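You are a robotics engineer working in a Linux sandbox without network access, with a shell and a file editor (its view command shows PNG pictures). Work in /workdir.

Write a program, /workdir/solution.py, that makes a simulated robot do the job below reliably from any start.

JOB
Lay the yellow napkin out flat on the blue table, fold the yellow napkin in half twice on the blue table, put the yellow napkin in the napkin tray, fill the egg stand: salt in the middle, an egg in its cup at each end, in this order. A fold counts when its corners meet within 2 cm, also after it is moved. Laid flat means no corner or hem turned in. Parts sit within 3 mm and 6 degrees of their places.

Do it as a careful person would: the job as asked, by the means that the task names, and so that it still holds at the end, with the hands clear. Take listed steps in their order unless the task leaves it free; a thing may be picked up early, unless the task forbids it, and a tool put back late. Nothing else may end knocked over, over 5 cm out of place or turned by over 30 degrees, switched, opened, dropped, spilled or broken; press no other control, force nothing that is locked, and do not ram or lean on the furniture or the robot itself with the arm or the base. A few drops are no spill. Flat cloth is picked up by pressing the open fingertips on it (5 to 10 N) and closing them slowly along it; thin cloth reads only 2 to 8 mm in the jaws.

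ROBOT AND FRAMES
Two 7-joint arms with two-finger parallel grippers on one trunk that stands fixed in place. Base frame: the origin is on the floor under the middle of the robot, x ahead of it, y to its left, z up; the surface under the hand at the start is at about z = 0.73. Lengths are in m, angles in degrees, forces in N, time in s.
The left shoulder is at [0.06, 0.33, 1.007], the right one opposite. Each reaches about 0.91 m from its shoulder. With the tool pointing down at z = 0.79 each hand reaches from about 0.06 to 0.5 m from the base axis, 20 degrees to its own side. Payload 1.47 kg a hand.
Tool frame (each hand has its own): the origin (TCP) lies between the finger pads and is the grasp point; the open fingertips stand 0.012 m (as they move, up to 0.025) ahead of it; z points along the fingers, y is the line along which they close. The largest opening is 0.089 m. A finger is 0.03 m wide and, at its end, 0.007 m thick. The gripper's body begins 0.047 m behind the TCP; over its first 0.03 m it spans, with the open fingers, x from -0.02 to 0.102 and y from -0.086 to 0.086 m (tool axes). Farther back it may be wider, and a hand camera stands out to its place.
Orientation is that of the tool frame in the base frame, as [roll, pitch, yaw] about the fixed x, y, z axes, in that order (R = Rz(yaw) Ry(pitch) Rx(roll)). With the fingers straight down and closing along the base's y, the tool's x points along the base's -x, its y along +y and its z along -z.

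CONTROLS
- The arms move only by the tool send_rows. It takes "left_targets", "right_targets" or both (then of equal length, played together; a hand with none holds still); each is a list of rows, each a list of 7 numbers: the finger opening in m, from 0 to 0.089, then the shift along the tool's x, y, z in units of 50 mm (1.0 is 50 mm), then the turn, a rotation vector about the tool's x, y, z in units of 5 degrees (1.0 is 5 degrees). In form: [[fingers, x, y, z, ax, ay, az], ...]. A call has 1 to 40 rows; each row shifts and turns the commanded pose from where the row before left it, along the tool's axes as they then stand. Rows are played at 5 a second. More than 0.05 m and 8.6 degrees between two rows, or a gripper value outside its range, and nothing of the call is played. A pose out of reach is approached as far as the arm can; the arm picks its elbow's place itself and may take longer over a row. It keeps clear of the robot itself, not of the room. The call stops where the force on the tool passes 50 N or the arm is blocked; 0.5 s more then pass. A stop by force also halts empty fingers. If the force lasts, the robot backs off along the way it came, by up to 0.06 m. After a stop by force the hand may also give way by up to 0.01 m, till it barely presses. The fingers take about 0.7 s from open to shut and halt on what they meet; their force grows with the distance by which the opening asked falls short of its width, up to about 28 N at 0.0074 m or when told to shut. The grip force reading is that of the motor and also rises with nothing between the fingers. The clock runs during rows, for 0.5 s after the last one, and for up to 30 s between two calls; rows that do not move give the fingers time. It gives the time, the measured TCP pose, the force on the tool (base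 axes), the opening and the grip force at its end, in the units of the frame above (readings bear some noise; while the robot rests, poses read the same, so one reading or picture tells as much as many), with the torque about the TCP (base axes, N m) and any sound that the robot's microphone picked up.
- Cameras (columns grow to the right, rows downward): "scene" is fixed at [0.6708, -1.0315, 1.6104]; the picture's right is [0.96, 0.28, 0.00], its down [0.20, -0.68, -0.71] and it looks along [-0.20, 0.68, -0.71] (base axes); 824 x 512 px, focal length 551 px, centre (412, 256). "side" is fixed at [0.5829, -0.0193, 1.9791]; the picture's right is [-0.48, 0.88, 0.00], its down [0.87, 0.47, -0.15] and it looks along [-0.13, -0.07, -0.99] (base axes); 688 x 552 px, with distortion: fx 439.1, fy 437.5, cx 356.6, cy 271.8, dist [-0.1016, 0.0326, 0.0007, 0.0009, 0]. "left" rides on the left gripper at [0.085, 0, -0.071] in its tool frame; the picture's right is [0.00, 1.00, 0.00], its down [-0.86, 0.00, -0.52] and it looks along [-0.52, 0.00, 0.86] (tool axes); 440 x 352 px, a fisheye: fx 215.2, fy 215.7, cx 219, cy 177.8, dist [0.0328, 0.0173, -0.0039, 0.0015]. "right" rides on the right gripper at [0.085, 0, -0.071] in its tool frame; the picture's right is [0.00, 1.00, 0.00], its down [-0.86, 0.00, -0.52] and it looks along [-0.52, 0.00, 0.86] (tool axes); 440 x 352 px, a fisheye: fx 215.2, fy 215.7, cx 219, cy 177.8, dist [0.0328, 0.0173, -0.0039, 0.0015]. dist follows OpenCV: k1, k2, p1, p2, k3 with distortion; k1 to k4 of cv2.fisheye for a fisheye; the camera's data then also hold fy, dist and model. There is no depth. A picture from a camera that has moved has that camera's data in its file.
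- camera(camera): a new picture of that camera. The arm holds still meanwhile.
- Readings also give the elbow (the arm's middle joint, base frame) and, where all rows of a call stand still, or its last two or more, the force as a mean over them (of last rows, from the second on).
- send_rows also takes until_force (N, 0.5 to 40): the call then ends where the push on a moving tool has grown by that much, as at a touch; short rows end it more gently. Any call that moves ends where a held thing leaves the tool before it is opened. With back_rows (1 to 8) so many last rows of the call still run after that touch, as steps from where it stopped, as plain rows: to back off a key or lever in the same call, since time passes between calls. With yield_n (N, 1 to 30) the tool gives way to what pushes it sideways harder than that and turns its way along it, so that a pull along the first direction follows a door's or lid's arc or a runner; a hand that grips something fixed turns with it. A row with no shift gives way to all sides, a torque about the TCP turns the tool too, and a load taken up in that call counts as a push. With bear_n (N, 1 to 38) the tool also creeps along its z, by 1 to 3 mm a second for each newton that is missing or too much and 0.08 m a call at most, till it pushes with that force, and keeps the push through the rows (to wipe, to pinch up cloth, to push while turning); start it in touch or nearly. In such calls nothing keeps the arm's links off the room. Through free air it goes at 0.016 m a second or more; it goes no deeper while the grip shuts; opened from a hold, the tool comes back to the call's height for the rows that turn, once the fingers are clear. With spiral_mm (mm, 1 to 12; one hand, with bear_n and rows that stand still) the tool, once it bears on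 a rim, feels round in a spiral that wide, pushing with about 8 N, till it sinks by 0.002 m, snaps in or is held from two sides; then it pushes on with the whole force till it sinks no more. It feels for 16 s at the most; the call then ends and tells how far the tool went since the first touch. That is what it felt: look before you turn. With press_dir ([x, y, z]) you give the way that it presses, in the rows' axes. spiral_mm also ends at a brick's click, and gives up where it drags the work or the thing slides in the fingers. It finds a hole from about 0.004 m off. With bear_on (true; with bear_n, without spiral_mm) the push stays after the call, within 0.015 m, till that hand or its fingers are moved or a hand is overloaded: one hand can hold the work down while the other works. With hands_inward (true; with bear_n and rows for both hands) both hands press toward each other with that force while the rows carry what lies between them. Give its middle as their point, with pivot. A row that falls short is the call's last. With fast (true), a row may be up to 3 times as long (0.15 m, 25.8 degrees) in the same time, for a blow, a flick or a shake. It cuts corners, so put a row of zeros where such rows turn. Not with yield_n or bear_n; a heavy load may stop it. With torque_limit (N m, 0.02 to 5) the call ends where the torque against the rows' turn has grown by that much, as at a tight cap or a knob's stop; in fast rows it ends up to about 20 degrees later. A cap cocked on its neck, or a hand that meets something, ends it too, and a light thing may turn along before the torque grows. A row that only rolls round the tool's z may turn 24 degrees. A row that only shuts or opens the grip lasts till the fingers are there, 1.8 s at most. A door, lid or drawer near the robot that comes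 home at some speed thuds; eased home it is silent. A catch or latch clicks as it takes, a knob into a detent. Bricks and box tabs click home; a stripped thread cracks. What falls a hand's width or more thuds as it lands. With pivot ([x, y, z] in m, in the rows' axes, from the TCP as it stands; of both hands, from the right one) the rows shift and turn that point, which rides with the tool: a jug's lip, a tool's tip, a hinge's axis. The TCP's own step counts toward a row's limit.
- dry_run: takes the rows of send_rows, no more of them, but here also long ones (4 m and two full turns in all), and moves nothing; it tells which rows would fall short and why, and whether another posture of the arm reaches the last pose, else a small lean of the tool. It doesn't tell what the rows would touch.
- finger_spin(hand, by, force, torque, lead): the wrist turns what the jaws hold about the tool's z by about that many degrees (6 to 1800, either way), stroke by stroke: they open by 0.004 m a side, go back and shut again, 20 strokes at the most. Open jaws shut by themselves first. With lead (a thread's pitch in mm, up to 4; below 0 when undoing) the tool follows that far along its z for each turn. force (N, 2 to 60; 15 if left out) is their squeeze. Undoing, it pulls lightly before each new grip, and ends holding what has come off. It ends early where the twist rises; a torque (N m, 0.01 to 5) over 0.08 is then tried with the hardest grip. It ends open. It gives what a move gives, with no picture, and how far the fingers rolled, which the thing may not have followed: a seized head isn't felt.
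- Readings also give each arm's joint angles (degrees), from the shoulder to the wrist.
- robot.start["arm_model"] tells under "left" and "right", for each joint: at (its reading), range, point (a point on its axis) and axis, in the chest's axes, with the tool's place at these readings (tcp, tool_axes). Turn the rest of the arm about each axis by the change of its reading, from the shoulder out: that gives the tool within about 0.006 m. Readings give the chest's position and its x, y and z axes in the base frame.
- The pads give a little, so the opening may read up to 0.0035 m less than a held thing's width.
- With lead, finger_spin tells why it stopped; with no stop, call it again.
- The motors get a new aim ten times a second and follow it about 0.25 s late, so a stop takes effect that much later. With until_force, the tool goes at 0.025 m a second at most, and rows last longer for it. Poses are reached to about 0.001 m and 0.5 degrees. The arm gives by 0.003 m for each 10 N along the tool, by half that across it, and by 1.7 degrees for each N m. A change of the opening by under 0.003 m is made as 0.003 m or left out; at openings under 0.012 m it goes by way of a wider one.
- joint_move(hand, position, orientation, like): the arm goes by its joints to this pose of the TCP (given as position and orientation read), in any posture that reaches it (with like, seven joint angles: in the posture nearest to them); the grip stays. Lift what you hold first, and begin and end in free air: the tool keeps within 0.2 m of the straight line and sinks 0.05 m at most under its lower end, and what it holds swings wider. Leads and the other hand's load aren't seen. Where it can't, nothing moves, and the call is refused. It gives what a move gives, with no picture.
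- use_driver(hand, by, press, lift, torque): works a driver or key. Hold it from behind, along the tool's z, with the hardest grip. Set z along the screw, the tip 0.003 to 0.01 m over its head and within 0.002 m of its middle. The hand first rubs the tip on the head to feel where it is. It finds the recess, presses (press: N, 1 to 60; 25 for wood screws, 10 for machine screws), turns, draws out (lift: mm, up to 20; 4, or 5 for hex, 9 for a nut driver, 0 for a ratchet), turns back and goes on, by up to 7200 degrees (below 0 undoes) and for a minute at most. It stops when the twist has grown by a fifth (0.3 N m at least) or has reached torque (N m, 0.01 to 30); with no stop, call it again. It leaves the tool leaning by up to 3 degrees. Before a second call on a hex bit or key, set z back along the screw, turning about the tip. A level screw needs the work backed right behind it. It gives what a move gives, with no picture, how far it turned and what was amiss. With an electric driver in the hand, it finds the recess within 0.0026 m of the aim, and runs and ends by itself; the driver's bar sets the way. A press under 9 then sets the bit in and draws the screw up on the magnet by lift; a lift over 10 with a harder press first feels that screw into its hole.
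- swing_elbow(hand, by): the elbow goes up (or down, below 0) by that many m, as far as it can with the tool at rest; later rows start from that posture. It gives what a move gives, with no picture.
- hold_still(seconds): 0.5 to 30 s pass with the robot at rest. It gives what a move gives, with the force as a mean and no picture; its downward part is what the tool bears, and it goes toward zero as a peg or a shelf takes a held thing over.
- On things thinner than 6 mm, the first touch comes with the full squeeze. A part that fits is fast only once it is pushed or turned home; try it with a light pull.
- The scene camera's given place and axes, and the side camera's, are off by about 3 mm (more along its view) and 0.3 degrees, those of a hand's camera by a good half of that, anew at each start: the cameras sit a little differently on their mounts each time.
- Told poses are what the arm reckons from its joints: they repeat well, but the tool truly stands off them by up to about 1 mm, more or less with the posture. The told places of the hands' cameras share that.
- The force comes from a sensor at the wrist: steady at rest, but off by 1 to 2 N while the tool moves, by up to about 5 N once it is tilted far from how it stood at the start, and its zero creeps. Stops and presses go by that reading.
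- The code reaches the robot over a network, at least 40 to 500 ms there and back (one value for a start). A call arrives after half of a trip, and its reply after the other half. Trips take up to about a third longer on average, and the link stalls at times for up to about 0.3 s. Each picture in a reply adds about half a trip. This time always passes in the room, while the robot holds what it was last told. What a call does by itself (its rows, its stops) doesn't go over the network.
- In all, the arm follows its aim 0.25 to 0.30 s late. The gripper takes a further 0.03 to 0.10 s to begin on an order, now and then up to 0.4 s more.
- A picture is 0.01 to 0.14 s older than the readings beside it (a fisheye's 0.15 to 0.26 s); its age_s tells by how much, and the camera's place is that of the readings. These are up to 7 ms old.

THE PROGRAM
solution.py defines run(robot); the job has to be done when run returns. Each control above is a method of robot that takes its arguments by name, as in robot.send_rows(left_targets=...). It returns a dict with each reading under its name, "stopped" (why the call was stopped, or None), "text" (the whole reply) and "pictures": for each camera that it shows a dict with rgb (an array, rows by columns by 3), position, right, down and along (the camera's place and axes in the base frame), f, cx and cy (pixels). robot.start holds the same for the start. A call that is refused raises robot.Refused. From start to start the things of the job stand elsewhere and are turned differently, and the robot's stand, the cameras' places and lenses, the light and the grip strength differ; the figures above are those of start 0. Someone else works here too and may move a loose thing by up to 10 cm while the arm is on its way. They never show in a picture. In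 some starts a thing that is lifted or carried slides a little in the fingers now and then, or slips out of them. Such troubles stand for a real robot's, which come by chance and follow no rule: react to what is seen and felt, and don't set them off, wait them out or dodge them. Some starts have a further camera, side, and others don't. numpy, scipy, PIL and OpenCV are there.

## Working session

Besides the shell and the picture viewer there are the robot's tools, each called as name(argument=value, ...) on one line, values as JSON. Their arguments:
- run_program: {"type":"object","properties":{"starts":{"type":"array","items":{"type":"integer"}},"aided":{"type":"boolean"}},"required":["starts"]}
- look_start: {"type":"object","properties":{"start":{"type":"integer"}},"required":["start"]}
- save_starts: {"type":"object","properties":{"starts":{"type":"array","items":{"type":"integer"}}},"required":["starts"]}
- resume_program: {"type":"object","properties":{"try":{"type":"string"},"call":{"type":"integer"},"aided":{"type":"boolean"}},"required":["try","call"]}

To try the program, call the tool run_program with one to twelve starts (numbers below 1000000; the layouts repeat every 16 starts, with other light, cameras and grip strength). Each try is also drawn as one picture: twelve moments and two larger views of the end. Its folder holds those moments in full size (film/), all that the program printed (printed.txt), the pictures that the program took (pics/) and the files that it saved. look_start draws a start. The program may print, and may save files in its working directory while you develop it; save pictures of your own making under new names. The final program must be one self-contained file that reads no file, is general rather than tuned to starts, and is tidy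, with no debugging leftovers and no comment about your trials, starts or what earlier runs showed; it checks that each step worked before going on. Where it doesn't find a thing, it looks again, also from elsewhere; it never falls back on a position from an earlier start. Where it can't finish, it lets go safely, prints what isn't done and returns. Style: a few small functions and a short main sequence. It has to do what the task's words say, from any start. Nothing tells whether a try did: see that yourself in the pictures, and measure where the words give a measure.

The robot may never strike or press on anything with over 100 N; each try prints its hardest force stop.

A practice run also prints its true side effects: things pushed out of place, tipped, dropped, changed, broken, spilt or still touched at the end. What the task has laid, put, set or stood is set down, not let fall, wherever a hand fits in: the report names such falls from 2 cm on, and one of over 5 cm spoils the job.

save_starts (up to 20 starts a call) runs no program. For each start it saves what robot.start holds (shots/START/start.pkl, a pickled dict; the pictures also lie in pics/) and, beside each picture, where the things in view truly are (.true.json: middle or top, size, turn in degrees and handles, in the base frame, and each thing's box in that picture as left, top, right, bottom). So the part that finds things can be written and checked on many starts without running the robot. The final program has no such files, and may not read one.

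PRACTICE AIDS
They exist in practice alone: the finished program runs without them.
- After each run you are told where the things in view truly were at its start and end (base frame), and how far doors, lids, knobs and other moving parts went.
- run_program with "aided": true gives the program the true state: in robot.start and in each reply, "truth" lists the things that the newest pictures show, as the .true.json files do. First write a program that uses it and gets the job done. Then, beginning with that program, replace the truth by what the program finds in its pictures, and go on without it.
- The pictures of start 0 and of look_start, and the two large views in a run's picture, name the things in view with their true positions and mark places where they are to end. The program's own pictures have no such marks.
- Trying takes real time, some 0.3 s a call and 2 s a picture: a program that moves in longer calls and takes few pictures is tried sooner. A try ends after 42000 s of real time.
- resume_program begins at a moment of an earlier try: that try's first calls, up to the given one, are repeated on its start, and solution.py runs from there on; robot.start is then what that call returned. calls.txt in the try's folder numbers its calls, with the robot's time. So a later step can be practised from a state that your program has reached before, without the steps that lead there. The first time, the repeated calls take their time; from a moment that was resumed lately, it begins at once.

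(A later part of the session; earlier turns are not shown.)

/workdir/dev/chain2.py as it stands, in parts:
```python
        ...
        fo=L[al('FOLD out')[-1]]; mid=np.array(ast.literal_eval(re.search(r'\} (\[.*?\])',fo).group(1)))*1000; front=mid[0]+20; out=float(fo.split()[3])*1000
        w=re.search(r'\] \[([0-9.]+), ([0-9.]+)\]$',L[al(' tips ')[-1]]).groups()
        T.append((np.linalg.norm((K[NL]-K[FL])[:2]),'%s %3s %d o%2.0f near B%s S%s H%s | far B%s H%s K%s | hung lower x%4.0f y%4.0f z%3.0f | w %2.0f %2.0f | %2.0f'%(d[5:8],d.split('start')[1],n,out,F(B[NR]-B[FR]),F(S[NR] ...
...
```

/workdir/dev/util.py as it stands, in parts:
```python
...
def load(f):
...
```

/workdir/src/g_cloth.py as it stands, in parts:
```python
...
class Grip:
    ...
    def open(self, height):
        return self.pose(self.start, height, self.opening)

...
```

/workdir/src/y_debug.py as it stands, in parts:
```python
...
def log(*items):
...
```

```bash
cd /workdir; sed -i "s/L\[al(' tips ')\[-1\]\]/L[[i for i in al(' tips ') if i<al('TRUTH released')[-1]][-1]]/" dev/chain2.py; python3 dev/chain2.py 054 058
```

```text
054 127 0 o45 near B  -2  -9   2 S   0   1   2 H   3   2  -1 | far B  -4  -6   2 H   2   1  -4 K   2   3   0 | hung lower x  12 y -22 z 20 | w  2  2 |  5
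058 144 1 o80 near B -21 -12  18 S -13  -3   6 H  -4  -3  14 | far B  -2  -3  -1 H   1   6   5 K   1   4   0 | hung lower x -26 y  -8 z 18 | w  9  2 | 27
058 156 2 o80 near B  -2 -17   4 S   1  -2   0 H   2  -2  -2 | far B   8  -5   2 H  11 -10  -8 K  -2   4  -2 | hung lower x -70 y   2 z 23 | w  2  3 | 11
054 118 1 o45 near B   1  -6   1 S   0   7   5 H   6   6   3 | far B -10  -9  10 H  19 -11   9 K   5  -2  -3 | hung lower x -30 y  22 z 22 | w  2  2 |  8
058 148 0 o80 near B   4  -7  -1 S   7  -2  -1 H   6  -2  -7 | far B   3  -1   1 H  46 -19  -4 K  -2   5  -1 | hung lower x -66 y -11 z 22 | w  2  2 | 12
058 159 0 o80 near B -15  -6  16 S  11   3   2 H   6   6 -11 | far B   0  -8   6 H  50 -14 -13 K   5   4  -9 | hung lower x -72 y   7 z 30 | w  2  3 | 23
058 149 0 o80 near B  -8 -11  15 S  -1  -3  -2 H  -2  -3   0 | far B  -1   0   5 H  14   7   1 K   0   7  -5 | hung lower x -68 y  14 z 20 | w  2  2 | 14
058 147 1 o80 near B -15  18  12 S -17  14  21 H   2  14  28 | far B  -5 -26  25 H  45  -9  20 K   7   2  -6 | hung lower x -66 y  16 z 10 | w  2  2 | 22
058 152 2 o80 near B   2 -16  21 S  13 -18 -14 H   1 -19 -20 | far B  -2  -4   7 H  23 -17  -5 K   5   6  -1 | hung lower x -48 y  18 z 23 | w  2  6 | 23
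054 120 1 o45 near B   1  -8  11 S  -1  -1   0 H   0  -1   0 | far B  -2   0   7 H  18   4  -5 K   1   8  -1 | hung lower x -46 y  -9 z 25 | w  2  2 | 11
058 145 0 o80 near B  -1  -8   9 S   6  -1   0 H   7  -1  -6 | far B   7  -4  -5 H  41  -7  -8 K  -1   9  -1 | hung lower x -76 y  17 z 22 | w  2  8 | 15
058 145 1 o80 near B  -8 -13  17 S   3  -1  -1 H   3  -2  -4 | far B   1   1   5 H  29   3  -2 K   2   9  -4 | hung lower x -60 y -12 z 17 | w  2  2 | 20
058 155 0 o80 near B  -9  -7   8 S  -2  -1   0 H   0  -2   0 | far B   4  -8  -3 H   0  -2   1 K   2   9   5 | hung lower x -68 y -10 z 19 | w  2  2 | 12
054 126 0 o45 near B  -8   4   2 S  -4   1   2 H  -1   2   4 | far B  -1   3  -1 H  21  -1   4 K   8   5  -1 | hung lower x -12 y -16 z  5 | w  2  2 | 16
058 144 0 o80 near B  -4  -5  10 S   4  -1   0 H   4  -1  -3 | far B  -2  -2   3 H  12   6  -2 K   5   8   2 | hung lower x -54 y -10 z 19 | w  2  3 |  9
054 120 0 o45 near B   1  -6   3 S   6  -1   0 H   5  -2  -5 | far B   0   1   1 H  39  -2  -6 K   4   9   3 | hung lower x -36 y -24 z 16 | w  2  2 | 20
058 159 3 o80 near B   8 -23   9 S   7 -22 -17 H  -6 -22 -19 | far B  10  -5  17 H  24   7  -9 K   0  10 -10 | hung lower x -84 y -25 z 23 | w  2  2 | 39
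058 155 3 o80 near B   1  -8  -3 S  -1  -2   0 H   0  -2   1 | far B -20 -24  14 H  46 -22   8 K  -6  -9 -18 | hung lower x -84 y   9 z 35 | w  2  2 | 18
054 124 0 o45 near B  -3 -10   9 S   0   1   1 H   2   1   0 | far B  -4   3   1 H  -1   2   2 K   5  10   2 | hung lower x -36 y  -1 z 22 | w  2  2 | 14
054 115 0 o45 near B   0  -1   2 S  -3  -3   6 H  -1  -2   4 | far B  -7  -7   2 H  28  -8   5 K  12   1  -1 | hung lower x -20 y   5 z 21 | w  2  2 | 28
058 157 0 o80 near B   2  -5  12 S   7  -2   0 H   6  -1  -5 | far B  -1  -5   1 H  48  -2  -1 K  12   4   2 | hung lower x -74 y   6 z 18 | w  2  3 | 16
054 115 1 o45 near B  -8  -3  14 S   2   4   9 H   4   5  -1 | far B   8  -5  -3 H  -1   2  -2 K   5  12   8 | hung lower x -20 y -27 z 21 | w  2  2 | 21
058 152 1 o80 near B   3 -38  15 S   6 -34 -24 H -10 -36 -21 | far B  12 -28   7 H  29 -16 -14 K  -4 -13 -18 | hung lower x -90 y   1 z 33 | w  2  8 | 49
058 151 0 o80 near B   4   2   2 S   3  -1   1 H   3  -1  -2 | far B -17  -1  14 H  22  -4   8 K  14  -1  -6 | hung lower x -80 y   6 z 13 | w  2  2 | 20
058 152 3 o80 near B  -7 -25  29 S   0 -17 -12 H  -7 -18 -10 | far B   5  -3   4 H   2  -1  -3 K   9  12   4 | hung lower x -64 y  -7 z 23 | w  2  2 | 36
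058 156 0 o80 near B   9 -19   4 S   2  -9  -8 H  -3 -10  -8 | far B  -6   5   0 H  -1   1   1 K  14  11   1 | hung lower x -52 y -15 z 17 | w  2  3 | 33
058 154 2 o80 near B -16   1  23 S   0  18  16 H  11  18  12 | far B  -5  -9   6 H  24 -30  -4 K   0 -18  -6 | hung lower x -58 y  22 z 19 | w  2  2 | 34
058 155 2 o80 near B  -8 -15  18 S  -4 -12  -8 H  -8 -12  -5 | far B  -3 -24  -4 H  -2 -29   2 K  16  -9  -2 | hung lower x -54 y  30 z 27 | w  2  3 | 35
058 157 1 o80 near B   7 -26  15 S   7 -23 -11 H   3 -25 -11 | far B  -1 -78  12 H  46 -31  -9 K  -3 -20  -9 | hung lower x -72 y -14 z 15 | w  2  2 | 33
054 114 0 o45 near B  -2  -2  14 S   0   4   5 H   4   4   3 | far B   4  -2   4 H  34  18  -7 K  -4  22 -23 | hung lower x -54 y  -3 z 25 | w  2  7 | 13
058 145 2 o80 near B  -5   7   1 S  -5  12   9 H   4  13  10 | far B  -9 -12   7 H   0 -27  -1 K   4 -24 -11 | hung lower x -40 y  32 z 17 | w  2  2 | 33
054 116 0 o45 near B  -6  -8   7 S   9  -2   0 H   8  -2  -8 | far B   0   1   0 H  15  -7 -10 K  20  15   6 | hung lower x  -4 y  -2 z 21 | w  2  2 | 26
058 155 1 o80 near B  19   5  32 S  27 -16  -5 H  17 -15 -23 | far B   0   2   9 H   4   4 -11 K   3  25  -3 | hung lower x -52 y -11 z 18 | w  2  2 | 37
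054 121 0 o45 near B   4 -14  10 S -11  -7  -7 H -10 -10   3 | far B   7   3   2 H  56  15   8 K  15  23   3 | hung lower x -12 y -11 z  9 | w  2  7 | 32
058 156 1 o80 near B  -4   4   2 S   7   9   9 H  14  11  -1 | far B  -5   7  10 H  13  12   1 K  12  29  -3 | hung lower x -60 y -13 z 11 | w  2  2 | 45
058 154 0 o80 near B   8 -16  19 S   7 -13 -10 H  -2 -13 -12 | far B   0   1  -7 H   9  11   1 K  24  31   9 | hung lower x -42 y -17 z 26 | w  2  2 | 40
```

```bash
cd /workdir; grep -v "changed by as much\|joints\|quad\|POSTURE" runs/058_start157/log.txt | head -40 | cut -c1-260; tail -5 runs/058_start157/log.txt | cut -c1-200; cat runs/058_start157/printed.txt | tail -5
```

```text
  10.3 rim salt 0 0.873 [-2.4804, -2.7716]
  15.2 rim salt 0 0.884 [2.8633, 0.2172]
  15.2 lens [-0.1086, -1.4317, 0.0]
  15.2 PATCH [0.553, -0.173] 0 front 0.368 tray [0.6887, -0.506] 10.927
  19.3 seen 1 egg [0.4826, -0.0745] 0.730  0 0.970 err [-0.4, -0.5]
  23.4 still 0.948 [-0.3018, 0.3472]
  29.4 picked egg 0.041 16.300 [-0.0005, -0.0002, -0.0003]
  38.7 lower egg [0.0, 0.0, 0.0] [0.8372, -0.5672, 0.0992] 0.041
  50.9 seen 2 cup [0.5831, 0.0059] 0.730  0 0.885 err [0.1, -0.1]
  54.4 still 0.639 [-0.7511, 0.4297]
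  60.2 picked cup 0.052 27.000 [-0.0003, -0.0006, 0.0003]
  67.2 lower cup [0.0, 0.0, 0.0] [0.6278, -0.5264, 0.0] 0.052
  79.5 seen 3 salt [0.4165, -0.0906] 0.730  0 0.677 err [-0.5, 0.4]
  83.7 still 0.563 [0.8872, -0.2701]
  89.4 picked salt 0.031 16.500 [0.0005, -0.0004, -0.0004]
  93.1 STOP stopped in row 14 (left hand): the held thing left the tool
 104.9 seen 4 salt [0.3517, -0.0148] 0.730 lying 89 0.525 err [-41.3, 220.2]
 108.5 seen 5 salt [0.3449, -0.0126] 0.730  0 0.571 err [-48.1, 222.4]
 112.5 still 0.115 [18.0987, -16.2641]
 116.2 seen 6 salt [0.3222, -0.0166] 0.730 lying 184 0.481 err [-70.8, 218.4]
 119.4 seen 7 salt [0.3397, -0.0165] 0.730  0 0.462 err [-53.3, 218.5]
 122.9 seen 8 salt [0.3215, -0.0178] 0.730 lying 179 0.490 err [-71.5, 217.2]
 126.5 seen 9 salt [0.3395, -0.0188] 0.730  0 0.464 err [-53.5, 216.2]
 136.1 WOUND right [143.0, -11.0, -122.0, 91.0, -9.0, 84.0, 111.0] [15.0, 0.0, 0.0, 110.0, 0.0, 70.0, 105.0] [0.0002, -0.0001, 0.0001]
 139.7 UNWOUND right [19.0, 6.0, -4.0, 91.0, 1.0, 83.0, 104.0]
 139.7 view 10 0.192 [0.072, 0.221, 0.138, 0.199] [3.0, 14.0, 13.0, 30.0] own=[[0.666, -0.26, 0.731], [0.593, -0.302, 0.73], [0.58, -0.207, 0.731], [0.685, -0.146, 0.731]] top=0.79 open=0.18
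 148.2 lens right [-1.0, 0.375, 0.0] 0.999
 159.2 view 11 0.193 [0.069, 0.22, 0.14, 0.202] [1.0, 14.0, 14.0, 31.0] own=[[0.666, -0.26, 0.731], [0.593, -0.302, 0.73], [0.58, -0.207, 0.731], [0.685, -0.146, 0.731]] top=0.79 open=0.18
 159.2 BAR 0.736   -16 0.153 [0.0, 0.0] facing 0.014 {1: 8, 2: 23}
 175.9 pinch [('l', [0.638, -0.131], -3, [-0.26, 0.0]), ('r', [0.595, -0.278], -185, [0.0, 0.0])] [0.0024, 0.0024] [0.0024, 0.0024]
 182.7 stretched 0.200 [0.0024, 0.0024]
 187.7 tips [[0.7033, -0.0727, 0.7388], [0.7033, -0.2727, 0.7361]] [0.0024, 0.0024]
 187.7 forces [-0.1, -1.4, -0.1] [-0.5, 0.9, 0.9] [0.04, -0.02, 0.0] [0.01, -0.04, 0.0] [0.0004, 0.0002, -0.0005] [0.0005, 0.0003, 0.0011]
 189.3 opened [0.0002, 0.0, 0.0009] [-0.0, -0.0003, 0.0003] [-0.2, -0.2, -0.1] [-0.7, -0.1, 0.6]
 196.0 view 12 0.608 [0.337, 0.326, 0.15, 0.392] [17.0, 53.0, 16.0, 85.0] own=[[0.508, -0.28, 0.731], [0.727, -0.306, 0.734], [0.612, -0.126, 0.736], [0.647, -0.049, 0.731]] top=0.763 open=0.57
 196.0 BAR 3.348   -22 0.239 [0.0, 1.0] facing 0.997 {1: 8, 2: 23}
 212.7 pinch [('l', [0.634, -0.054], 65, [0.17, 0.0]), ('r', [0.543, -0.275], -107, [0.0, 0.0])] [0.0036, 0.0036] [0.002, 0.0024]
 218.7 stretched 0.253 [0.002, 0.0024]
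 223.7 tips [[0.7, -0.0466, 0.7381], [0.6995, -0.3004, 0.7348]] [0.002, 0.0024]
 223.7 forces [-0.2, -0.4, 0.2] [-0.2, -0.2, 0.3] [0.04, 0.02, -0.02] [0.03, -0.04, 0.0] [0.0007, -0.0003, 0.0003] [0.0002, -0.0007, -0.0002]
1449.6 seen 83 salt [0.3464, 0.2608] 0.730 lying 90 0.503 err [-46.6, 495.8]
1454.5 still 0.015 [7.4581, -3.4179]
1458.4 seen 84 salt [0.3481, 0.2585] 0.730 lying 85 0.480 err [-44.9, 493.5]
1458.4 SEAT salt 0 False 
1465.8 TRUTH end apart 451 own=[[0.413, -0.009, 0.745], [0.417, -0.336, 0.742], [0.72, -0.34, 0.745], [0.717, -0.02, 0.744]] top=0.745 open=0.97
Starting on the napkin again: the napkin does not lie flat
The napkin is not done: the napkin is not folded neatly
The egg stand is not done: the salt is not in its place in the egg stand
```

View /workdir/runs/058_start157/film.png

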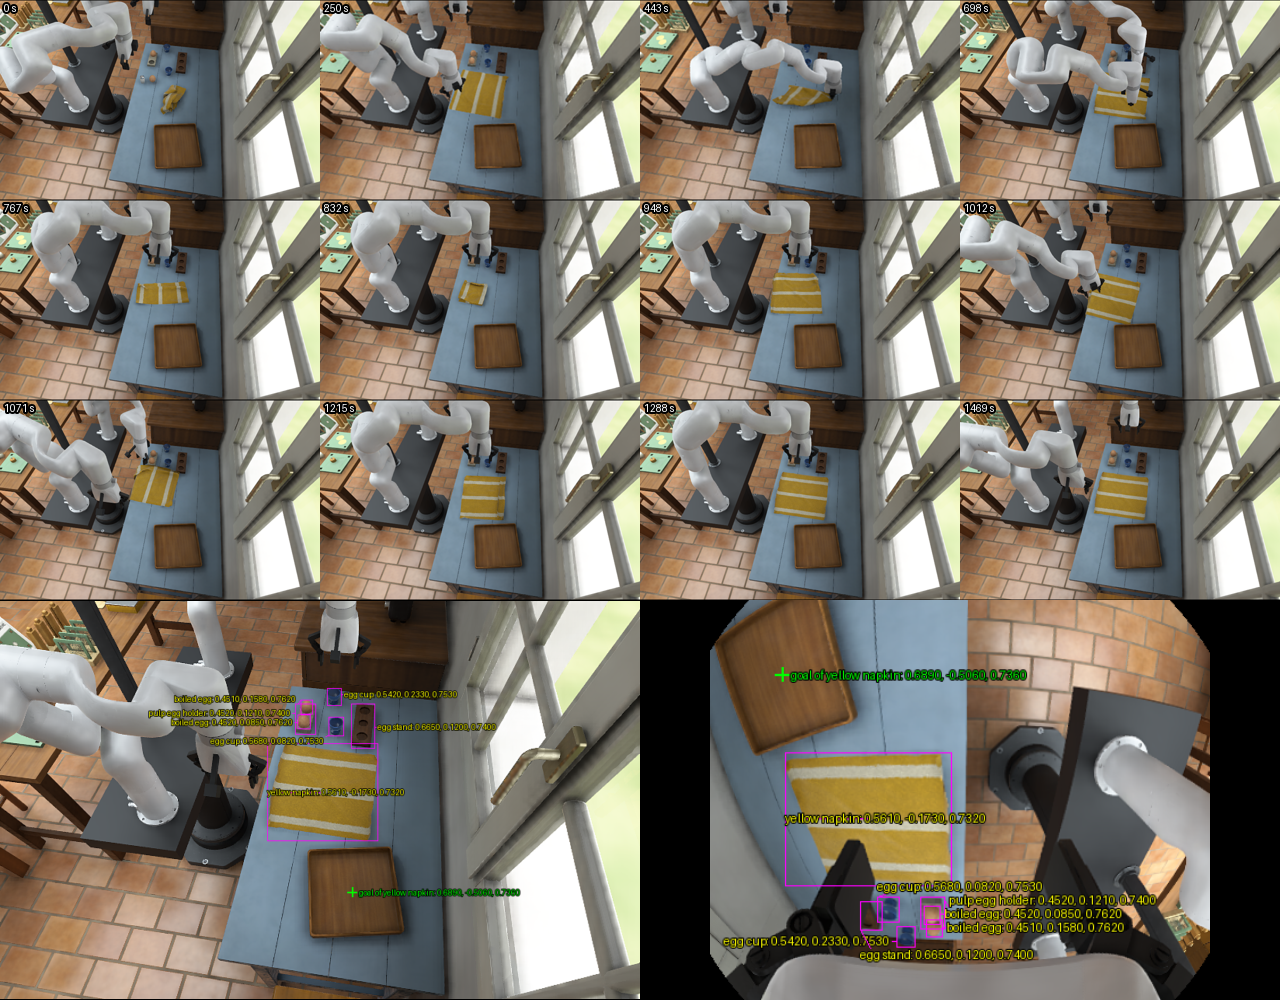

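```bash
cd /workdir; awk '$0 ~ / (8[5-9]|9[0-9])\.[0-9] ?s/' runs/058_start157/calls.txt | cut -c1-260 | head -12; head -3 runs/058_start157/calls.txt | cut -c1-200; grep -h "left the tool" runs/0[3-5]*/log.txt | wc -l; grep -H "left the tool" runs/0[0-5]*/log.txt | cut -c1-120; grep -c "picked" runs/05[248]*/log.txt | awk -F: '{s+=$2} END {print s}'; ls runs/058_start157/pics | sed -n 14,26p
```

```text
38 87.4 s send_rows
39 89.4 s send_rows
40 93.1 s send_rows
41 96.9 s send_rows
42 99.5 s send_rows
43 99.9 s camera
1 1.6 s send_rows
2 2.0 s camera
3 4.5 s send_rows
14
runs/005_start0/log.txt: 123.7 lifted stopped in row 4 (left hand): the held thing left the tool; the commanded pose is 
runs/005_start4/log.txt:  82.4 lifted stopped in row 3 (right hand): the held thing left the tool; the commanded pose is
runs/005_start4/log.txt: 181.3 lifted stopped in row 3 (right hand): the held thing left the tool; the commanded pose is
runs/007_start5/log.txt: 147.1 STOP stopped in row 17 (left hand): the held thing left the tool
runs/007_start8/log.txt:  70.3 STOP stopped in row 3 (left hand): the held thing left the tool
runs/008_start21/log.txt:  42.9 STOP stopped in row 5 (left hand): the held thing left the tool
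runs/008_start4/log.txt: 132.0 STOP stopped in row 5 (left hand): the held thing left the tool
runs/010_start14/log.txt: 216.2 STOP stopped in row 3 (left hand): the held thing left the tool
runs/014_start5/log.txt: 114.6 STOP stopped in row 3 (left hand): the held thing left the tool
runs/031_start38/log.txt:  53.9 STOP stopped in row 7 (left hand): the held thing left the tool
runs/031_start39/log.txt: 224.0 STOP stopped in row 3 (right hand): the held thing left the tool
runs/040_start78/log.txt: 179.2 STOP stopped in row 8 (right hand): the held thing left the tool
runs/048_start86/log.txt: 120.1 STOP stopped in row 2 (right hand): the held thing left the tool
runs/048_start86/log.txt: 463.5 STOP stopped in row 12 (left hand): the held thing left the tool
runs/048_start91/log.txt: 508.4 STOP stopped in row 6 (left hand): the held thing left the tool
runs/048_start94/log.txt: 152.7 STOP stopped in row 3 (left hand): the held thing left the tool
runs/052_start110/log.txt: 178.1 STOP stopped in row 3 (left hand): the held thing left the tool
runs/054_start116/log.txt: 127.3 STOP stopped in row 10 (left hand): the held thing left the tool
runs/054_start121/log.txt: 405.5 STOP stopped in row 3 (left hand): the held thing left the tool
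runs/058_start148/log.txt: 592.1 STOP stopped in row 7 (left hand): the held thing left the tool
runs/058_start154/log.txt:1166.8 STOP stopped in row 9 (left hand): the held thing left the tool
runs/058_start155/log.txt: 469.1 STOP stopped in row 10 (right hand): the held thing left the tool
runs/058_start157/log.txt:  93.1 STOP stopped in row 14 (left hand): the held thing left the tool
186
005_right.png
008_left.json
008_left.png
011_left.json
011_left.png
013_left.json
013_left.png
016_left.json
016_left.png
027_left.json
027_left.png
030_left.json
030_left.png
```

```bash
cd /workdir; grep -v "changed by as much\|joints\|quad\|POSTURE\|forces\|opened" runs/058_start147/log.txt | awk '$1>285 && $1<352' | cut -c1-230; echo; grep -v "changed by as much\|joints\|quad\|POSTURE\|forces\|opened" runs/058_start147/log.txt | awk '$1>955 && $1<1075' | cut -c1-230
```

```text
 291.7 TRUTH slid apart 323 own=[[0.307, -0.099, 0.704], [0.294, -0.123, 0.721], [0.616, -0.127, 0.732], [0.616, -0.12, 0.743]] top=0.746 open=0.48
 293.7 view 20 0.468 [0.311, 0.156, 0.324, 0.167] [6.0, 2.0, 6.0, 3.0] own=[[0.307, -0.099, 0.704], [0.294, -0.123, 0.721], [0.616, -0.127, 0.732], [0.616, -0.12, 0.743]] top=0.746 open=0.48
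 293.7 over [0.0274, 0.0309]
 297.2 FOLD out 0.080 {'left': 48, 'right': 55} [0.2935, -0.1866] span 0.085
 297.2 TRUTH before apart 323 own=[[0.307, -0.099, 0.704], [0.294, -0.123, 0.721], [0.616, -0.127, 0.732], [0.616, -0.12, 0.743]] top=0.746 open=0.48
 297.2 unmoved 0.860
 304.6 under [0.0, 0.1, 0.3] [0.1, -0.3, -0.4]
 308.8 TRUTH shut apart 310 own=[[0.308, -0.097, 0.704], [0.307, -0.131, 0.747], [0.615, -0.128, 0.732], [0.615, -0.121, 0.743]] top=0.755 open=0.48
 308.8 shut [-0.1, -0.1, 0.2] [0.2, -0.1, -0.4]
 313.4 view 21 0.465 [0.311, 0.158, 0.317, 0.165] [6.0, 4.0, 7.0, 2.0] own=[[0.306, -0.099, 0.703], [0.297, -0.122, 0.719], [0.615, -0.128, 0.732], [0.615, -0.121, 0.743]] top=0.746 open=0.48
 313.4 over [0.0283, 0.0329]
 316.9 FOLD out 0.080 {'left': 48, 'right': 55} [0.2935, -0.1869] span 0.084
 316.9 TRUTH before apart 319 own=[[0.306, -0.099, 0.703], [0.297, -0.122, 0.719], [0.615, -0.128, 0.732], [0.615, -0.121, 0.743]] top=0.746 open=0.48
 316.9 unmoved 0.827
 323.7 under [0.0, -0.4, 0.1] [0.0, 0.1, -0.2]
 328.1 TRUTH shut apart 314 own=[[0.305, -0.1, 0.703], [0.302, -0.129, 0.751], [0.615, -0.128, 0.732], [0.615, -0.121, 0.743]] top=0.757 open=0.48
 328.1 shut [0.1, -0.3, 0.3] [-0.1, -0.3, -0.3]
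 329.5 lift [0.0, 0.0, 0.0] [0.6, -0.3, -0.2]
 333.4 TRUTH hung apart 358 own=[[0.188, -0.274, 0.911], [0.247, -0.133, 1.065], [0.239, -0.096, 0.753], [0.335, -0.238, 0.734]] top=1.07 open=0.16
 333.4 hung [0.4, 0.1, 0.2] [0.5, -0.2, -0.4]
 339.4 corners [0.3588, -0.0712] None expected [[0.3435, -0.1079], [0.3435, -0.2509]]
 339.4 TRUTH look apart 288 own=[[0.514, -0.11, 0.735], [0.431, -0.133, 0.81], [0.361, -0.061, 0.743], [0.289, -0.29, 0.726]] top=0.817 open=0.42
 341.6 tips [[0.3652, -0.112, 0.7463], [0.365, -0.1889, 0.7464]] [0.0015, 0.0015]
 345.9 TRUTH released apart 286 own=[[0.503, -0.102, 0.739], [0.381, -0.086, 0.739], [0.36, -0.061, 0.742], [0.289, -0.291, 0.726]] top=0.765 open=0.38
 349.4 view 25 0.406 [0.185, 0.316, 0.261, 0.206] [11.0, 1.0, 105.0, 0.0] own=[[0.503, -0.102, 0.739], [0.381, -0.086, 0.739], [0.36, -0.061, 0.742], [0.289, -0.291, 0.726]] top=0.765 open=0.38
 349.4 QUARTER 0.148 [0.1846, 0.3158, 0.2609, 0.206] [0.0107, 0.0009, 0.1048, 0.0003]
 349.4 FLAW 1 0.015
 349.4 BAR 1.788   -6 0.148 [0.0, 0.0] facing -0.958 {1: 8, 2: 23}

 958.8 TRUTH close apart 22 own=[[0.379, -0.111, 0.745], [0.393, -0.122, 0.734], [0.378, -0.107, 0.739], [0.385, -0.106, 0.735]] top=0.762 open=0.25
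 958.8 FLAW 0.010 0.018
 962.7 IN TRAY 0.306 yaw -44.631 49.692 [-0.1472, 0.331]
 962.7 LINE 24.594 [0.4475, -0.2247]
 962.7 NUDGE [-0.0113, -0.041] -24.692
 975.1 TRUTH slid apart 22 own=[[0.403, -0.122, 0.74], [0.414, -0.14, 0.733], [0.406, -0.12, 0.739], [0.414, -0.122, 0.735]] top=0.759 open=0.25
 976.9 view 56 0.252 [0.17, 0.167, 0.163, 0.164] [6.0, 5.0, 1.0, 3.0] own=[[0.403, -0.122, 0.74], [0.414, -0.14, 0.733], [0.406, -0.12, 0.739], [0.414, -0.122, 0.735]] top=0.759 open=0.25
 980.8 IN TRAY 0.279 yaw -68.130 26.317 [-0.1581, 0.2908]
 980.8 STOW tray [0.6057, -0.5164] 85.553 cost 21.057 yaws -68.181 -49.500 final 44.947
 985.5 unmoved 0.925
 993.9 pinch [('r', [0.474, -0.295], -158, [0.0, 0.0])] [0.0039] [0.0039]
 993.9 TRUTH lifted apart 22 own=[[0.402, -0.119, 0.739], [0.413, -0.136, 0.733], [0.405, -0.116, 0.739], [0.413, -0.118, 0.735]] top=0.766 open=0.23
1000.9 tips [[0.6611, -0.5818, 0.7435]] [0.0045]
1003.7 TRUTH stowed apart 23 own=[[0.571, -0.405, 0.745], [0.588, -0.418, 0.739], [0.576, -0.399, 0.745], [0.582, -0.4, 0.744]] top=0.758 open=0.25
1006.2 WOUND right [111.0, -27.0, -114.0, 78.0, -25.0, 90.0, 84.0] [-21.0, 0.0, 0.0, 110.0, 0.0, 70.0, 69.0] [-0.0008, -0.0009, -0.0005]
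1009.6 UNWOUND right [-18.0, 15.0, -4.0, 80.0, 1.0, 85.0, 68.0]
1009.6 view 57 0.275 [0.174, 0.173, 0.171, 0.179] [7.0, 14.0, 1.0, 3.0] own=[[0.571, -0.405, 0.745], [0.588, -0.418, 0.739], [0.576, -0.399, 0.745], [0.582, -0.4, 0.744]] top=0.758 open=0.25
1009.6 IN TRAY 0.011 yaw -64.412 30.198 [0.0203, 0.0185]
1009.6 NUDGE [-0.0208, -0.017] 14.802
1021.4 TRUTH slid apart 110 own=[[0.562, -0.535, 0.74], [0.552, -0.445, 0.74], [0.535, -0.429, 0.746], [0.542, -0.429, 0.744]] top=0.846 open=0.21
1023.9 view 58 0.266 [0.162, 0.176, 0.175, 0.185] [13.0, 12.0, 1.0, 15.0] own=[[0.503, -0.587, 0.757], [0.495, -0.647, 0.747], [0.506, -0.501, 0.739], [0.491, -0.488, 0.742]] top=0.809 open=0.25
1023.9 IN TRAY 0.071 yaw -95.747 88.358 [-0.1037, -0.0365]
1023.9 TRUTH end apart 159 own=[[0.503, -0.587, 0.757], [0.495, -0.647, 0.747], [0.506, -0.501, 0.739], [0.491, -0.488, 0.742]] top=0.809 open=0.25
1035.2 rim salt 0 0.865 [0.9674, 0.4103]
1037.8 seen 59 salt [0.4354, 0.259] 0.730  0 0.828 err [0.4, 1.0]
1042.4 still 0.517 [0.4017, 1.0132]
1046.9 picked salt 0.031 16.300 [0.0009, -0.0002, -0.0009]
1055.7 lower salt [0.0, 0.0, 0.0] [-0.2297, -0.1872, 0.6017] 0.031
1062.5 sits salt True 0.971 [0.063, 0.0021] shaker[0,0]z0.741t0
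1062.5 SEAT salt 0 True shaker[0,0]z0.741t0
1064.7 rim cup 1 0.918 [1.5536, -0.5985]
1067.2 seen 60 cup [0.5217, 0.1053] 0.730  0 0.820 err [-0.3, 1.3]
1070.6 still 0.786 [1.3834, -1.0901]
1074.8 picked cup 0.051 19.000 [0.0006, -0.0006, 0.0011]
```

```bash
cd /workdir; cat > dev/hist2.py <<'E'
"""what each corner went through before fold 1, against how it lay and how it sat in the pinch"""
import sys,re,ast,glob,numpy as np,pickle
def own(l): return np.array(ast.literal_eval(re.search(r'own=(\[\[.*?\]\])',l).group(1)))*1000
F=lambda v:''.join('%4.0f'%x for x in v)
R={(r['d'],r['n'],r['h']):r for r in pickle.load(open('v/f1b.pkl','rb'))}
out=[]
for d in sorted(sum([glob.glob('runs/%s_start*'%a) for a in sys.argv[1:]],[])):
    L=open(d+'/log.txt').read().split('\n'); hist=[[] for _ in range(4)]; C=None; kind=''; n=0; name=d[5:8]+'/'+d.split('start')[1]
    for i,l in enumerate(L):
        w=l.split()
        if len(w)<2: continue
        if w[1]=='view' and 'own=' in l: C=own(l)
        if w[1]=='BAR':
            facing=float(l.split('facing')[1].split()[0]); kind=('T' if 'toward' in l else 'W' if 'whole' in l else 'b')+('r' if facing>0 and 'toward' not in l else '')
        if w[1]=='SMOOTH':
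            r=next(x for x in L[i:i+4] if 'TRUTH rough' in x) if any('TRUTH rough' in x for x in L[i:i+4]) else None
            if r:
                q=np.array(ast.literal_eval(l[l.index('[['):l.index(']]')+2]))*1000; 
                s=next(x for x in L[i:i+6] if 'TRUTH smooth' in x); mv=(own(s)-own(r))[:,:2].mean(0); c=own(r)[:,:2]
                hist[int(np.argmax((c-c.mean(0))@mv))].append('s')
        if w[1]=='FOLD' and 'lane' in l:
            kind='F'
            if any('TRUTH released' in x for x in L[i:i+16]) and not any('None' in x for x in L[i-2:i+12] if ' corners ' in x):
                n+=1
                for h in 'LR':
                    r=R.get((name,n,h))
                    if r: out.append((len([x for x in hist[r['idx']] if x!='s']),''.join(x+' ' for x in hist[r['idx']]),name,n,h,r))
        if w[1]=='pinch' and C is not None:
            for g in ast.literal_eval(l[l.index('[('):l.index(')]')+2]):
                dist=np.linalg.norm(C[:,:2]-np.array(g[1])*1000,axis=1)
                if dist.min()<55: hist[dist.argmin()].append(kind)
            if kind!='F':
                for hh in hist:
                    if hh and hh[-1]!=kind: hh.append('.')
for k,h,name,n,side,r in sorted(out,key=lambda o:(o[3]>1,o[1][::-1])):
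    print(name.ljust(7),n,side,h.replace(' ','')[-26:].rjust(26),' b',F(r['before']),' hang',F(r['hang']),' rel',F(r['rel']))
E
python3 dev/hist2.py 052 054 058
```

```text
052/101 1 L                             b   -1   8   0  hang    0  21   2  rel  -18  22   7
052/111 1 L                             b    1   1   2  hang   -2   9 -19  rel   -9  11   0
052/98  1 L                             b    0   3   0  hang   -8   6 -20  rel  -14  14   1
054/114 1 L                             b    0  -0   0  hang    2  13  -8  rel  -16  14  10
054/115 1 R                             b   -0   1   0  hang    2  18   3  rel  -13  17   2
054/118 1 L                             b    0   1   0  hang    0  19   0  rel  -14  17   1
058/147 1 L                             b   -1  -0   1  hang   -2  14  -2  rel  -12  11   1
058/149 1 L                             b   -2   0   0  hang   -2  19  -3  rel  -12  18   3
058/155 1 L                             b   -1   3   0  hang   -0  19   1  rel  -15  19   2
058/157 1 L                             b   -0   1   0  hang   -0  18   0  rel  -19  22   1
052/106 1 L                  br.......  b    3   1   4  hang    2  15  12  rel  -27  12  12
052/106 1 R                  br.......  b   23 -16  12  hang    0  10  13  rel   -5  11  15
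052/96  1 L                     b.....  b    5  -0   0  hang    2  10   8  rel  -17  11   5
052/96  1 R                     b.....  b    0  -0   0  hang   -0  17   2  rel   -1  14   2
054/112 1 L                     br....  b   -1   1   2  hang   -0  21   2  rel  -22  16   3
054/126 1 R                       b...  b    1   3   0  hang    4  22  -1  rel  -18  20   0
052/110 1 L                      br...  b   -1   2   0  hang    0  22   1  rel  -18  20   3
054/118 1 R                        b..  b   -1  -2   0  hang   -2   7   0  rel  -15   5   3
054/124 1 L                         T.  b   -1   2   0  hang    0  21   1  rel  -20  17   1
052/101 1 R                       brT.  b   -2  -0   1  hang   -4  15   1  rel  -23  13   3
054/121 1 L                       brT.  b   -0   3  10  hang   -2  21  13  rel  -17  19  11
058/154 1 L                       brT.  b   -0   1   0  hang   -0  17   3  rel  -23  13   3
054/122 1 R                 brWWsTWrW.  b   -3  -2   0  hang   -0  10   2  rel  -22  16   0
052/110 1 R                        Wr.  b   10  -9   9  hang   -0   1  11  rel  -17   4  14
058/156 1 R                     b.TWr.  b    1  -1   0  hang   -1  11  12  rel  -16  10  11
058/156 1 L                     brTWr.  b   -2   2   3  hang   -2  14  19  rel  -24  15   9
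052/109 1 L                        br.  b   -0   1   0  hang    0  17  -1  rel  -13  17   6
052/99  1 L                        br.  b    0  -3   1  hang    0  13   2  rel  -17  12   9
054/127 1 L                        br.  b    0   4   3  hang   -2  20   1  rel  -18  18   4
058/155 1 R                       bbr.  b   -3   1   0  hang   -0  20   1  rel  -17  18   3
052/109 1 R                      brbr.  b    0  -1   0  hang    0   9  10  rel  -16   9   6
052/111 1 R                      brbr.  b    1   0   0  hang    0  13   1  rel  -16  10   2
052/99  1 R                      brbr.  b   -2  -1   0  hang    0  17   2  rel  -15  15   3
054/124 1 R                        Ts.  b   -1   0   0  hang    1  19   3  rel  -16  18   2
054/126 1 L                        Ts.  b   -2   3  11  hang    0  24   0  rel  -19  23   9
054/114 1 R                       brs.  b    1   1   0  hang   -0  14   2  rel  -17   9   4
058/151 1 R                       brs.  b   -0   1   0  hang    0   7   8  rel  -24  15   2
052/100 1 L                          T  b    6   4   0  hang   -0  19   1  rel  -15  21   0
052/108 1 R                          T  b    2  -8   0  hang   -5  10  -2  rel  -18   8   1
054/117 1 L                          T  b   -2   6   0  hang   -0  25   1  rel  -15  23   5
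058/144 1 L                          T  b   -1   5   9  hang    0  27   3  rel  -23  23   1
058/145 1 L                          T  b   -0   2   2  hang    0  17   8  rel  -19  15   7
058/159 1 L                          T  b   -1   3   3  hang    0  20   8  rel  -20  20   6
052/103 1 L                        T.T  b    2   3   7  hang   -0  15  11  rel  -21  13  17
052/103 1 R                      brT.T  b    2  -0   0  hang    0  17   3  rel  -16  15   1
052/108 1 L                        b.T  b    1   6   0  hang   -0  21   1  rel  -21  19   4
058/152 1 R                      brs.T  b   -2   3   5  hang   -0  22   3  rel  -19  23   4
058/148 1 L                       brTT  b   -2   2   4  hang   -0  14  22  rel  -25  15  20
052/100 1 R                        brT  b    2  -9   0  hang    0   3   2  rel  -21   6   1
054/120 1 R                        brT  b    0   1   0  hang   -0  17   2  rel  -17  18   5
058/145 1 R                        brT  b    1   0   0  hang   -0  18   1  rel  -17  16   4
054/116 1 L                     bbrbrT  b   -1   2   0  hang    0  20   2  rel  -19  19   6
054/116 1 R                   bbrbrbrT  b   -3   4  16  hang   -6  11  18  rel  -26  22   3
052/98  1 R                         br  b   -2  -4   0  hang    0  16   1  rel  -12  14   5
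054/115 1 L                         br  b   -1   1   0  hang    2  16   2  rel  -20  15   2
058/149 1 R                         br  b   -1   1   0  hang   -2  16   0  rel  -19  16   2
054/112 1 R                    br....s  b   -4   3  21  hang    0  15  21  rel  -16  23  25
054/121 1 R                     bbr..s  b    0  -0   0  hang    1  13   3  rel  -16   9   2
054/122 1 L                br.s.TWrW.s  b    3   3   0  hang   -2   8   6  rel  -19  11   6
058/147 1 R                       br.s  b    6  -1   8  hang   -0  12  11  rel  -13  15  11
054/127 1 R                     brbr.s  b    5  -4   0  hang   -2  27  19  rel  -18  27   4
058/154 1 R                     br.s.s  b   -1   4   3  hang    0  16  13  rel  -12  15  17
058/151 1 L                    b.brs.s  b   -1   2   4  hang   -2   0  20  rel  -29   7  14
054/117 1 R                      br.Ts  b   -1  -1   0  hang    0  14   2  rel  -14  14   1
058/148 1 R                     b..TTs  b   -2   0   0  hang    0  13   2  rel  -22  13   2
054/120 1 L                       brTs  b    1   3   0  hang   -0  15  -2  rel  -18  11   0
058/144 1 R                       brTs  b    0   3   0  hang    2   6   3  rel  -19  12   1
058/159 1 R                       brTs  b    1   7   6  hang   -0  22  10  rel  -15  18  10
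058/152 1 L                        sTs  b    0   3   7  hang    2  17  16  rel  -16  19  11
058/157 1 R                        brs  b    1   0   0  hang   -0  15   1  rel  -18  14   2
054/121 2 L                  b.TW.....  b    0   2  11  hang   -0  13   4  rel  -19  12   5
058/144 2 L                    br.....  b   -2   3   1  hang    0  19   3  rel  -17  20   9
058/152 4 R  brWs.s..brWW..WWWWWs.....  b   -2   2   0  hang   -0  19   3  rel   -2  18   6
054/115 2 L                      F....  b   -0   2   0  hang   -0  18   1  rel  -19  19   8
054/118 2 R                      F....  b   -1  -2   0  hang    0  15   1  rel  -14  15   1
058/156 3 R            b.TWr.F..br....  b   -1  -1   0  hang    1  15   2  rel   -7  10   0
058/156 3 L            b..s.brbrF.T...  b   -2   1   0  hang    2  24  14  rel  -20  23  13
058/152 4 L rs.TF.b.s..Fbrbr....W.b...  b   -0   1   0  hang   -0  19   0  rel  -23  18   3
058/154 2 L                    br.b...  b    2   4   6  hang    2  19   1  rel  -23  20  10
058/154 2 R                     Tsb...  b   -2  -0   0  hang    2   1   8  rel  -21   3   6
058/156 2 R                 br..brs...  b   -2  -3   0  hang   -3  11   0  rel  -21   9   6
058/159 3 R               br...br..F..  b   -1   2   0  hang    0  14  12  rel  -30  10   5
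058/159 3 L                TF.....sF..  b    1   4   4  hang   -2  18  14  rel  -25  17  14
058/159 2 R                  br...br..  b   -1   2   0  hang   -6   4 -16  rel   -9  -2   1
054/115 2 R                     brbr..  b   -0   1   5  hang    2  18   3  rel  -20  16   7
054/120 2 R                     brbr..  b   -1   0   2  hang   -2   9   2  rel  -23  11   2
058/147 2 R            brWb.....brbr..  b   -0   3   4  hang   -0  11  19  rel  -26  10  19
058/152 2 L               brs.TF.b.s..  b    0   2  10  hang   -2  19  13  rel  -10  20   8
054/118 2 L                    b.W.bT.  b    3   4  11  hang   -1   7  16  rel  -13   8  15
054/120 2 L                 brTsF.brW.  b   -2  -1   2  hang   -2  22   1  rel  -17  19  11
058/154 3 R           brT.F.brbsbr..b.  b   -0   3   6  hang    2  17  14  rel  -13  19  19
058/154 3 L          br.s.sFbrb...brb.  b    4   4   0  hang   -0  16   8  rel  -19  16   7
058/155 2 R            b.WsbrbrbrW.br.  b   -4   1  19  hang    0   4  19  rel  -21   2  19
058/155 2 L                 F...br.br.  b   -2   4   7  hang    0  20  12  rel  -25  22   9
054/121 2 R                   W..brbr.  b    1   3   7  hang   -0  15  24  rel  -21  21  19
058/152 2 R               sTsFbrbs..s.  b   -5  -1   6  hang    0   6  26  rel  -13   6  22
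058/155 3 R            F...br.br.F.brT  b   -2   3   0  hang   -0  21   2  rel  -16  21   8
058/145 3 R            br...T..W.s.brT  b    2   1   0  hang   -0  18   1  rel  -24  16   8
058/152 3 L           brW...brWW..WWWW  b   -2   2   8  hang    2  17  12  rel  -15  12  13
058/145 2 R                brTF...brWb  b    1  -1   0  hang    0  15   6  rel  -16  14   6
058/159 4 L         TF.....sF..F....br  b   -1   3   2  hang    0  22   7  rel  -21  21  17
058/159 4 R       br...br..F..F...brbr  b   -2  -0   0  hang    0   8   8  rel  -15   8   1
058/156 2 L                  b..s.brbr  b   -2   3  11  hang    2  20  14  rel  -24  17  14
058/144 2 R                 br.sbrbrbr  b   -1   4   5  hang   -0  10  14  rel  -15  13  13
058/159 2 L                   TF.....s  b    0   2   1  hang    0  20  13  rel  -21  23  16
058/145 2 L                TF.brT....s  b   -1  -0   0  hang   -2  20   3  rel  -23  18   5
058/147 2 L        brW.brbrbrbrbrbr..s  b    3   6  12  hang   -0  11  26  rel   -9  14  27
058/152 3 R  sTsFbrbs..s.F...s.s.s.s.s  b   -5   2   6  hang  -10  17   0  rel  -12  15   8
058/155 3 L       b.WsbrbrbrW.br.FbrTs  b    9  -5   0  hang   -2  28  -1  rel    2  23   7
058/145 3 L           brTF...brWbFbrTs  b    2   4   0  hang   -0  11  14  rel  -16  16  10
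```

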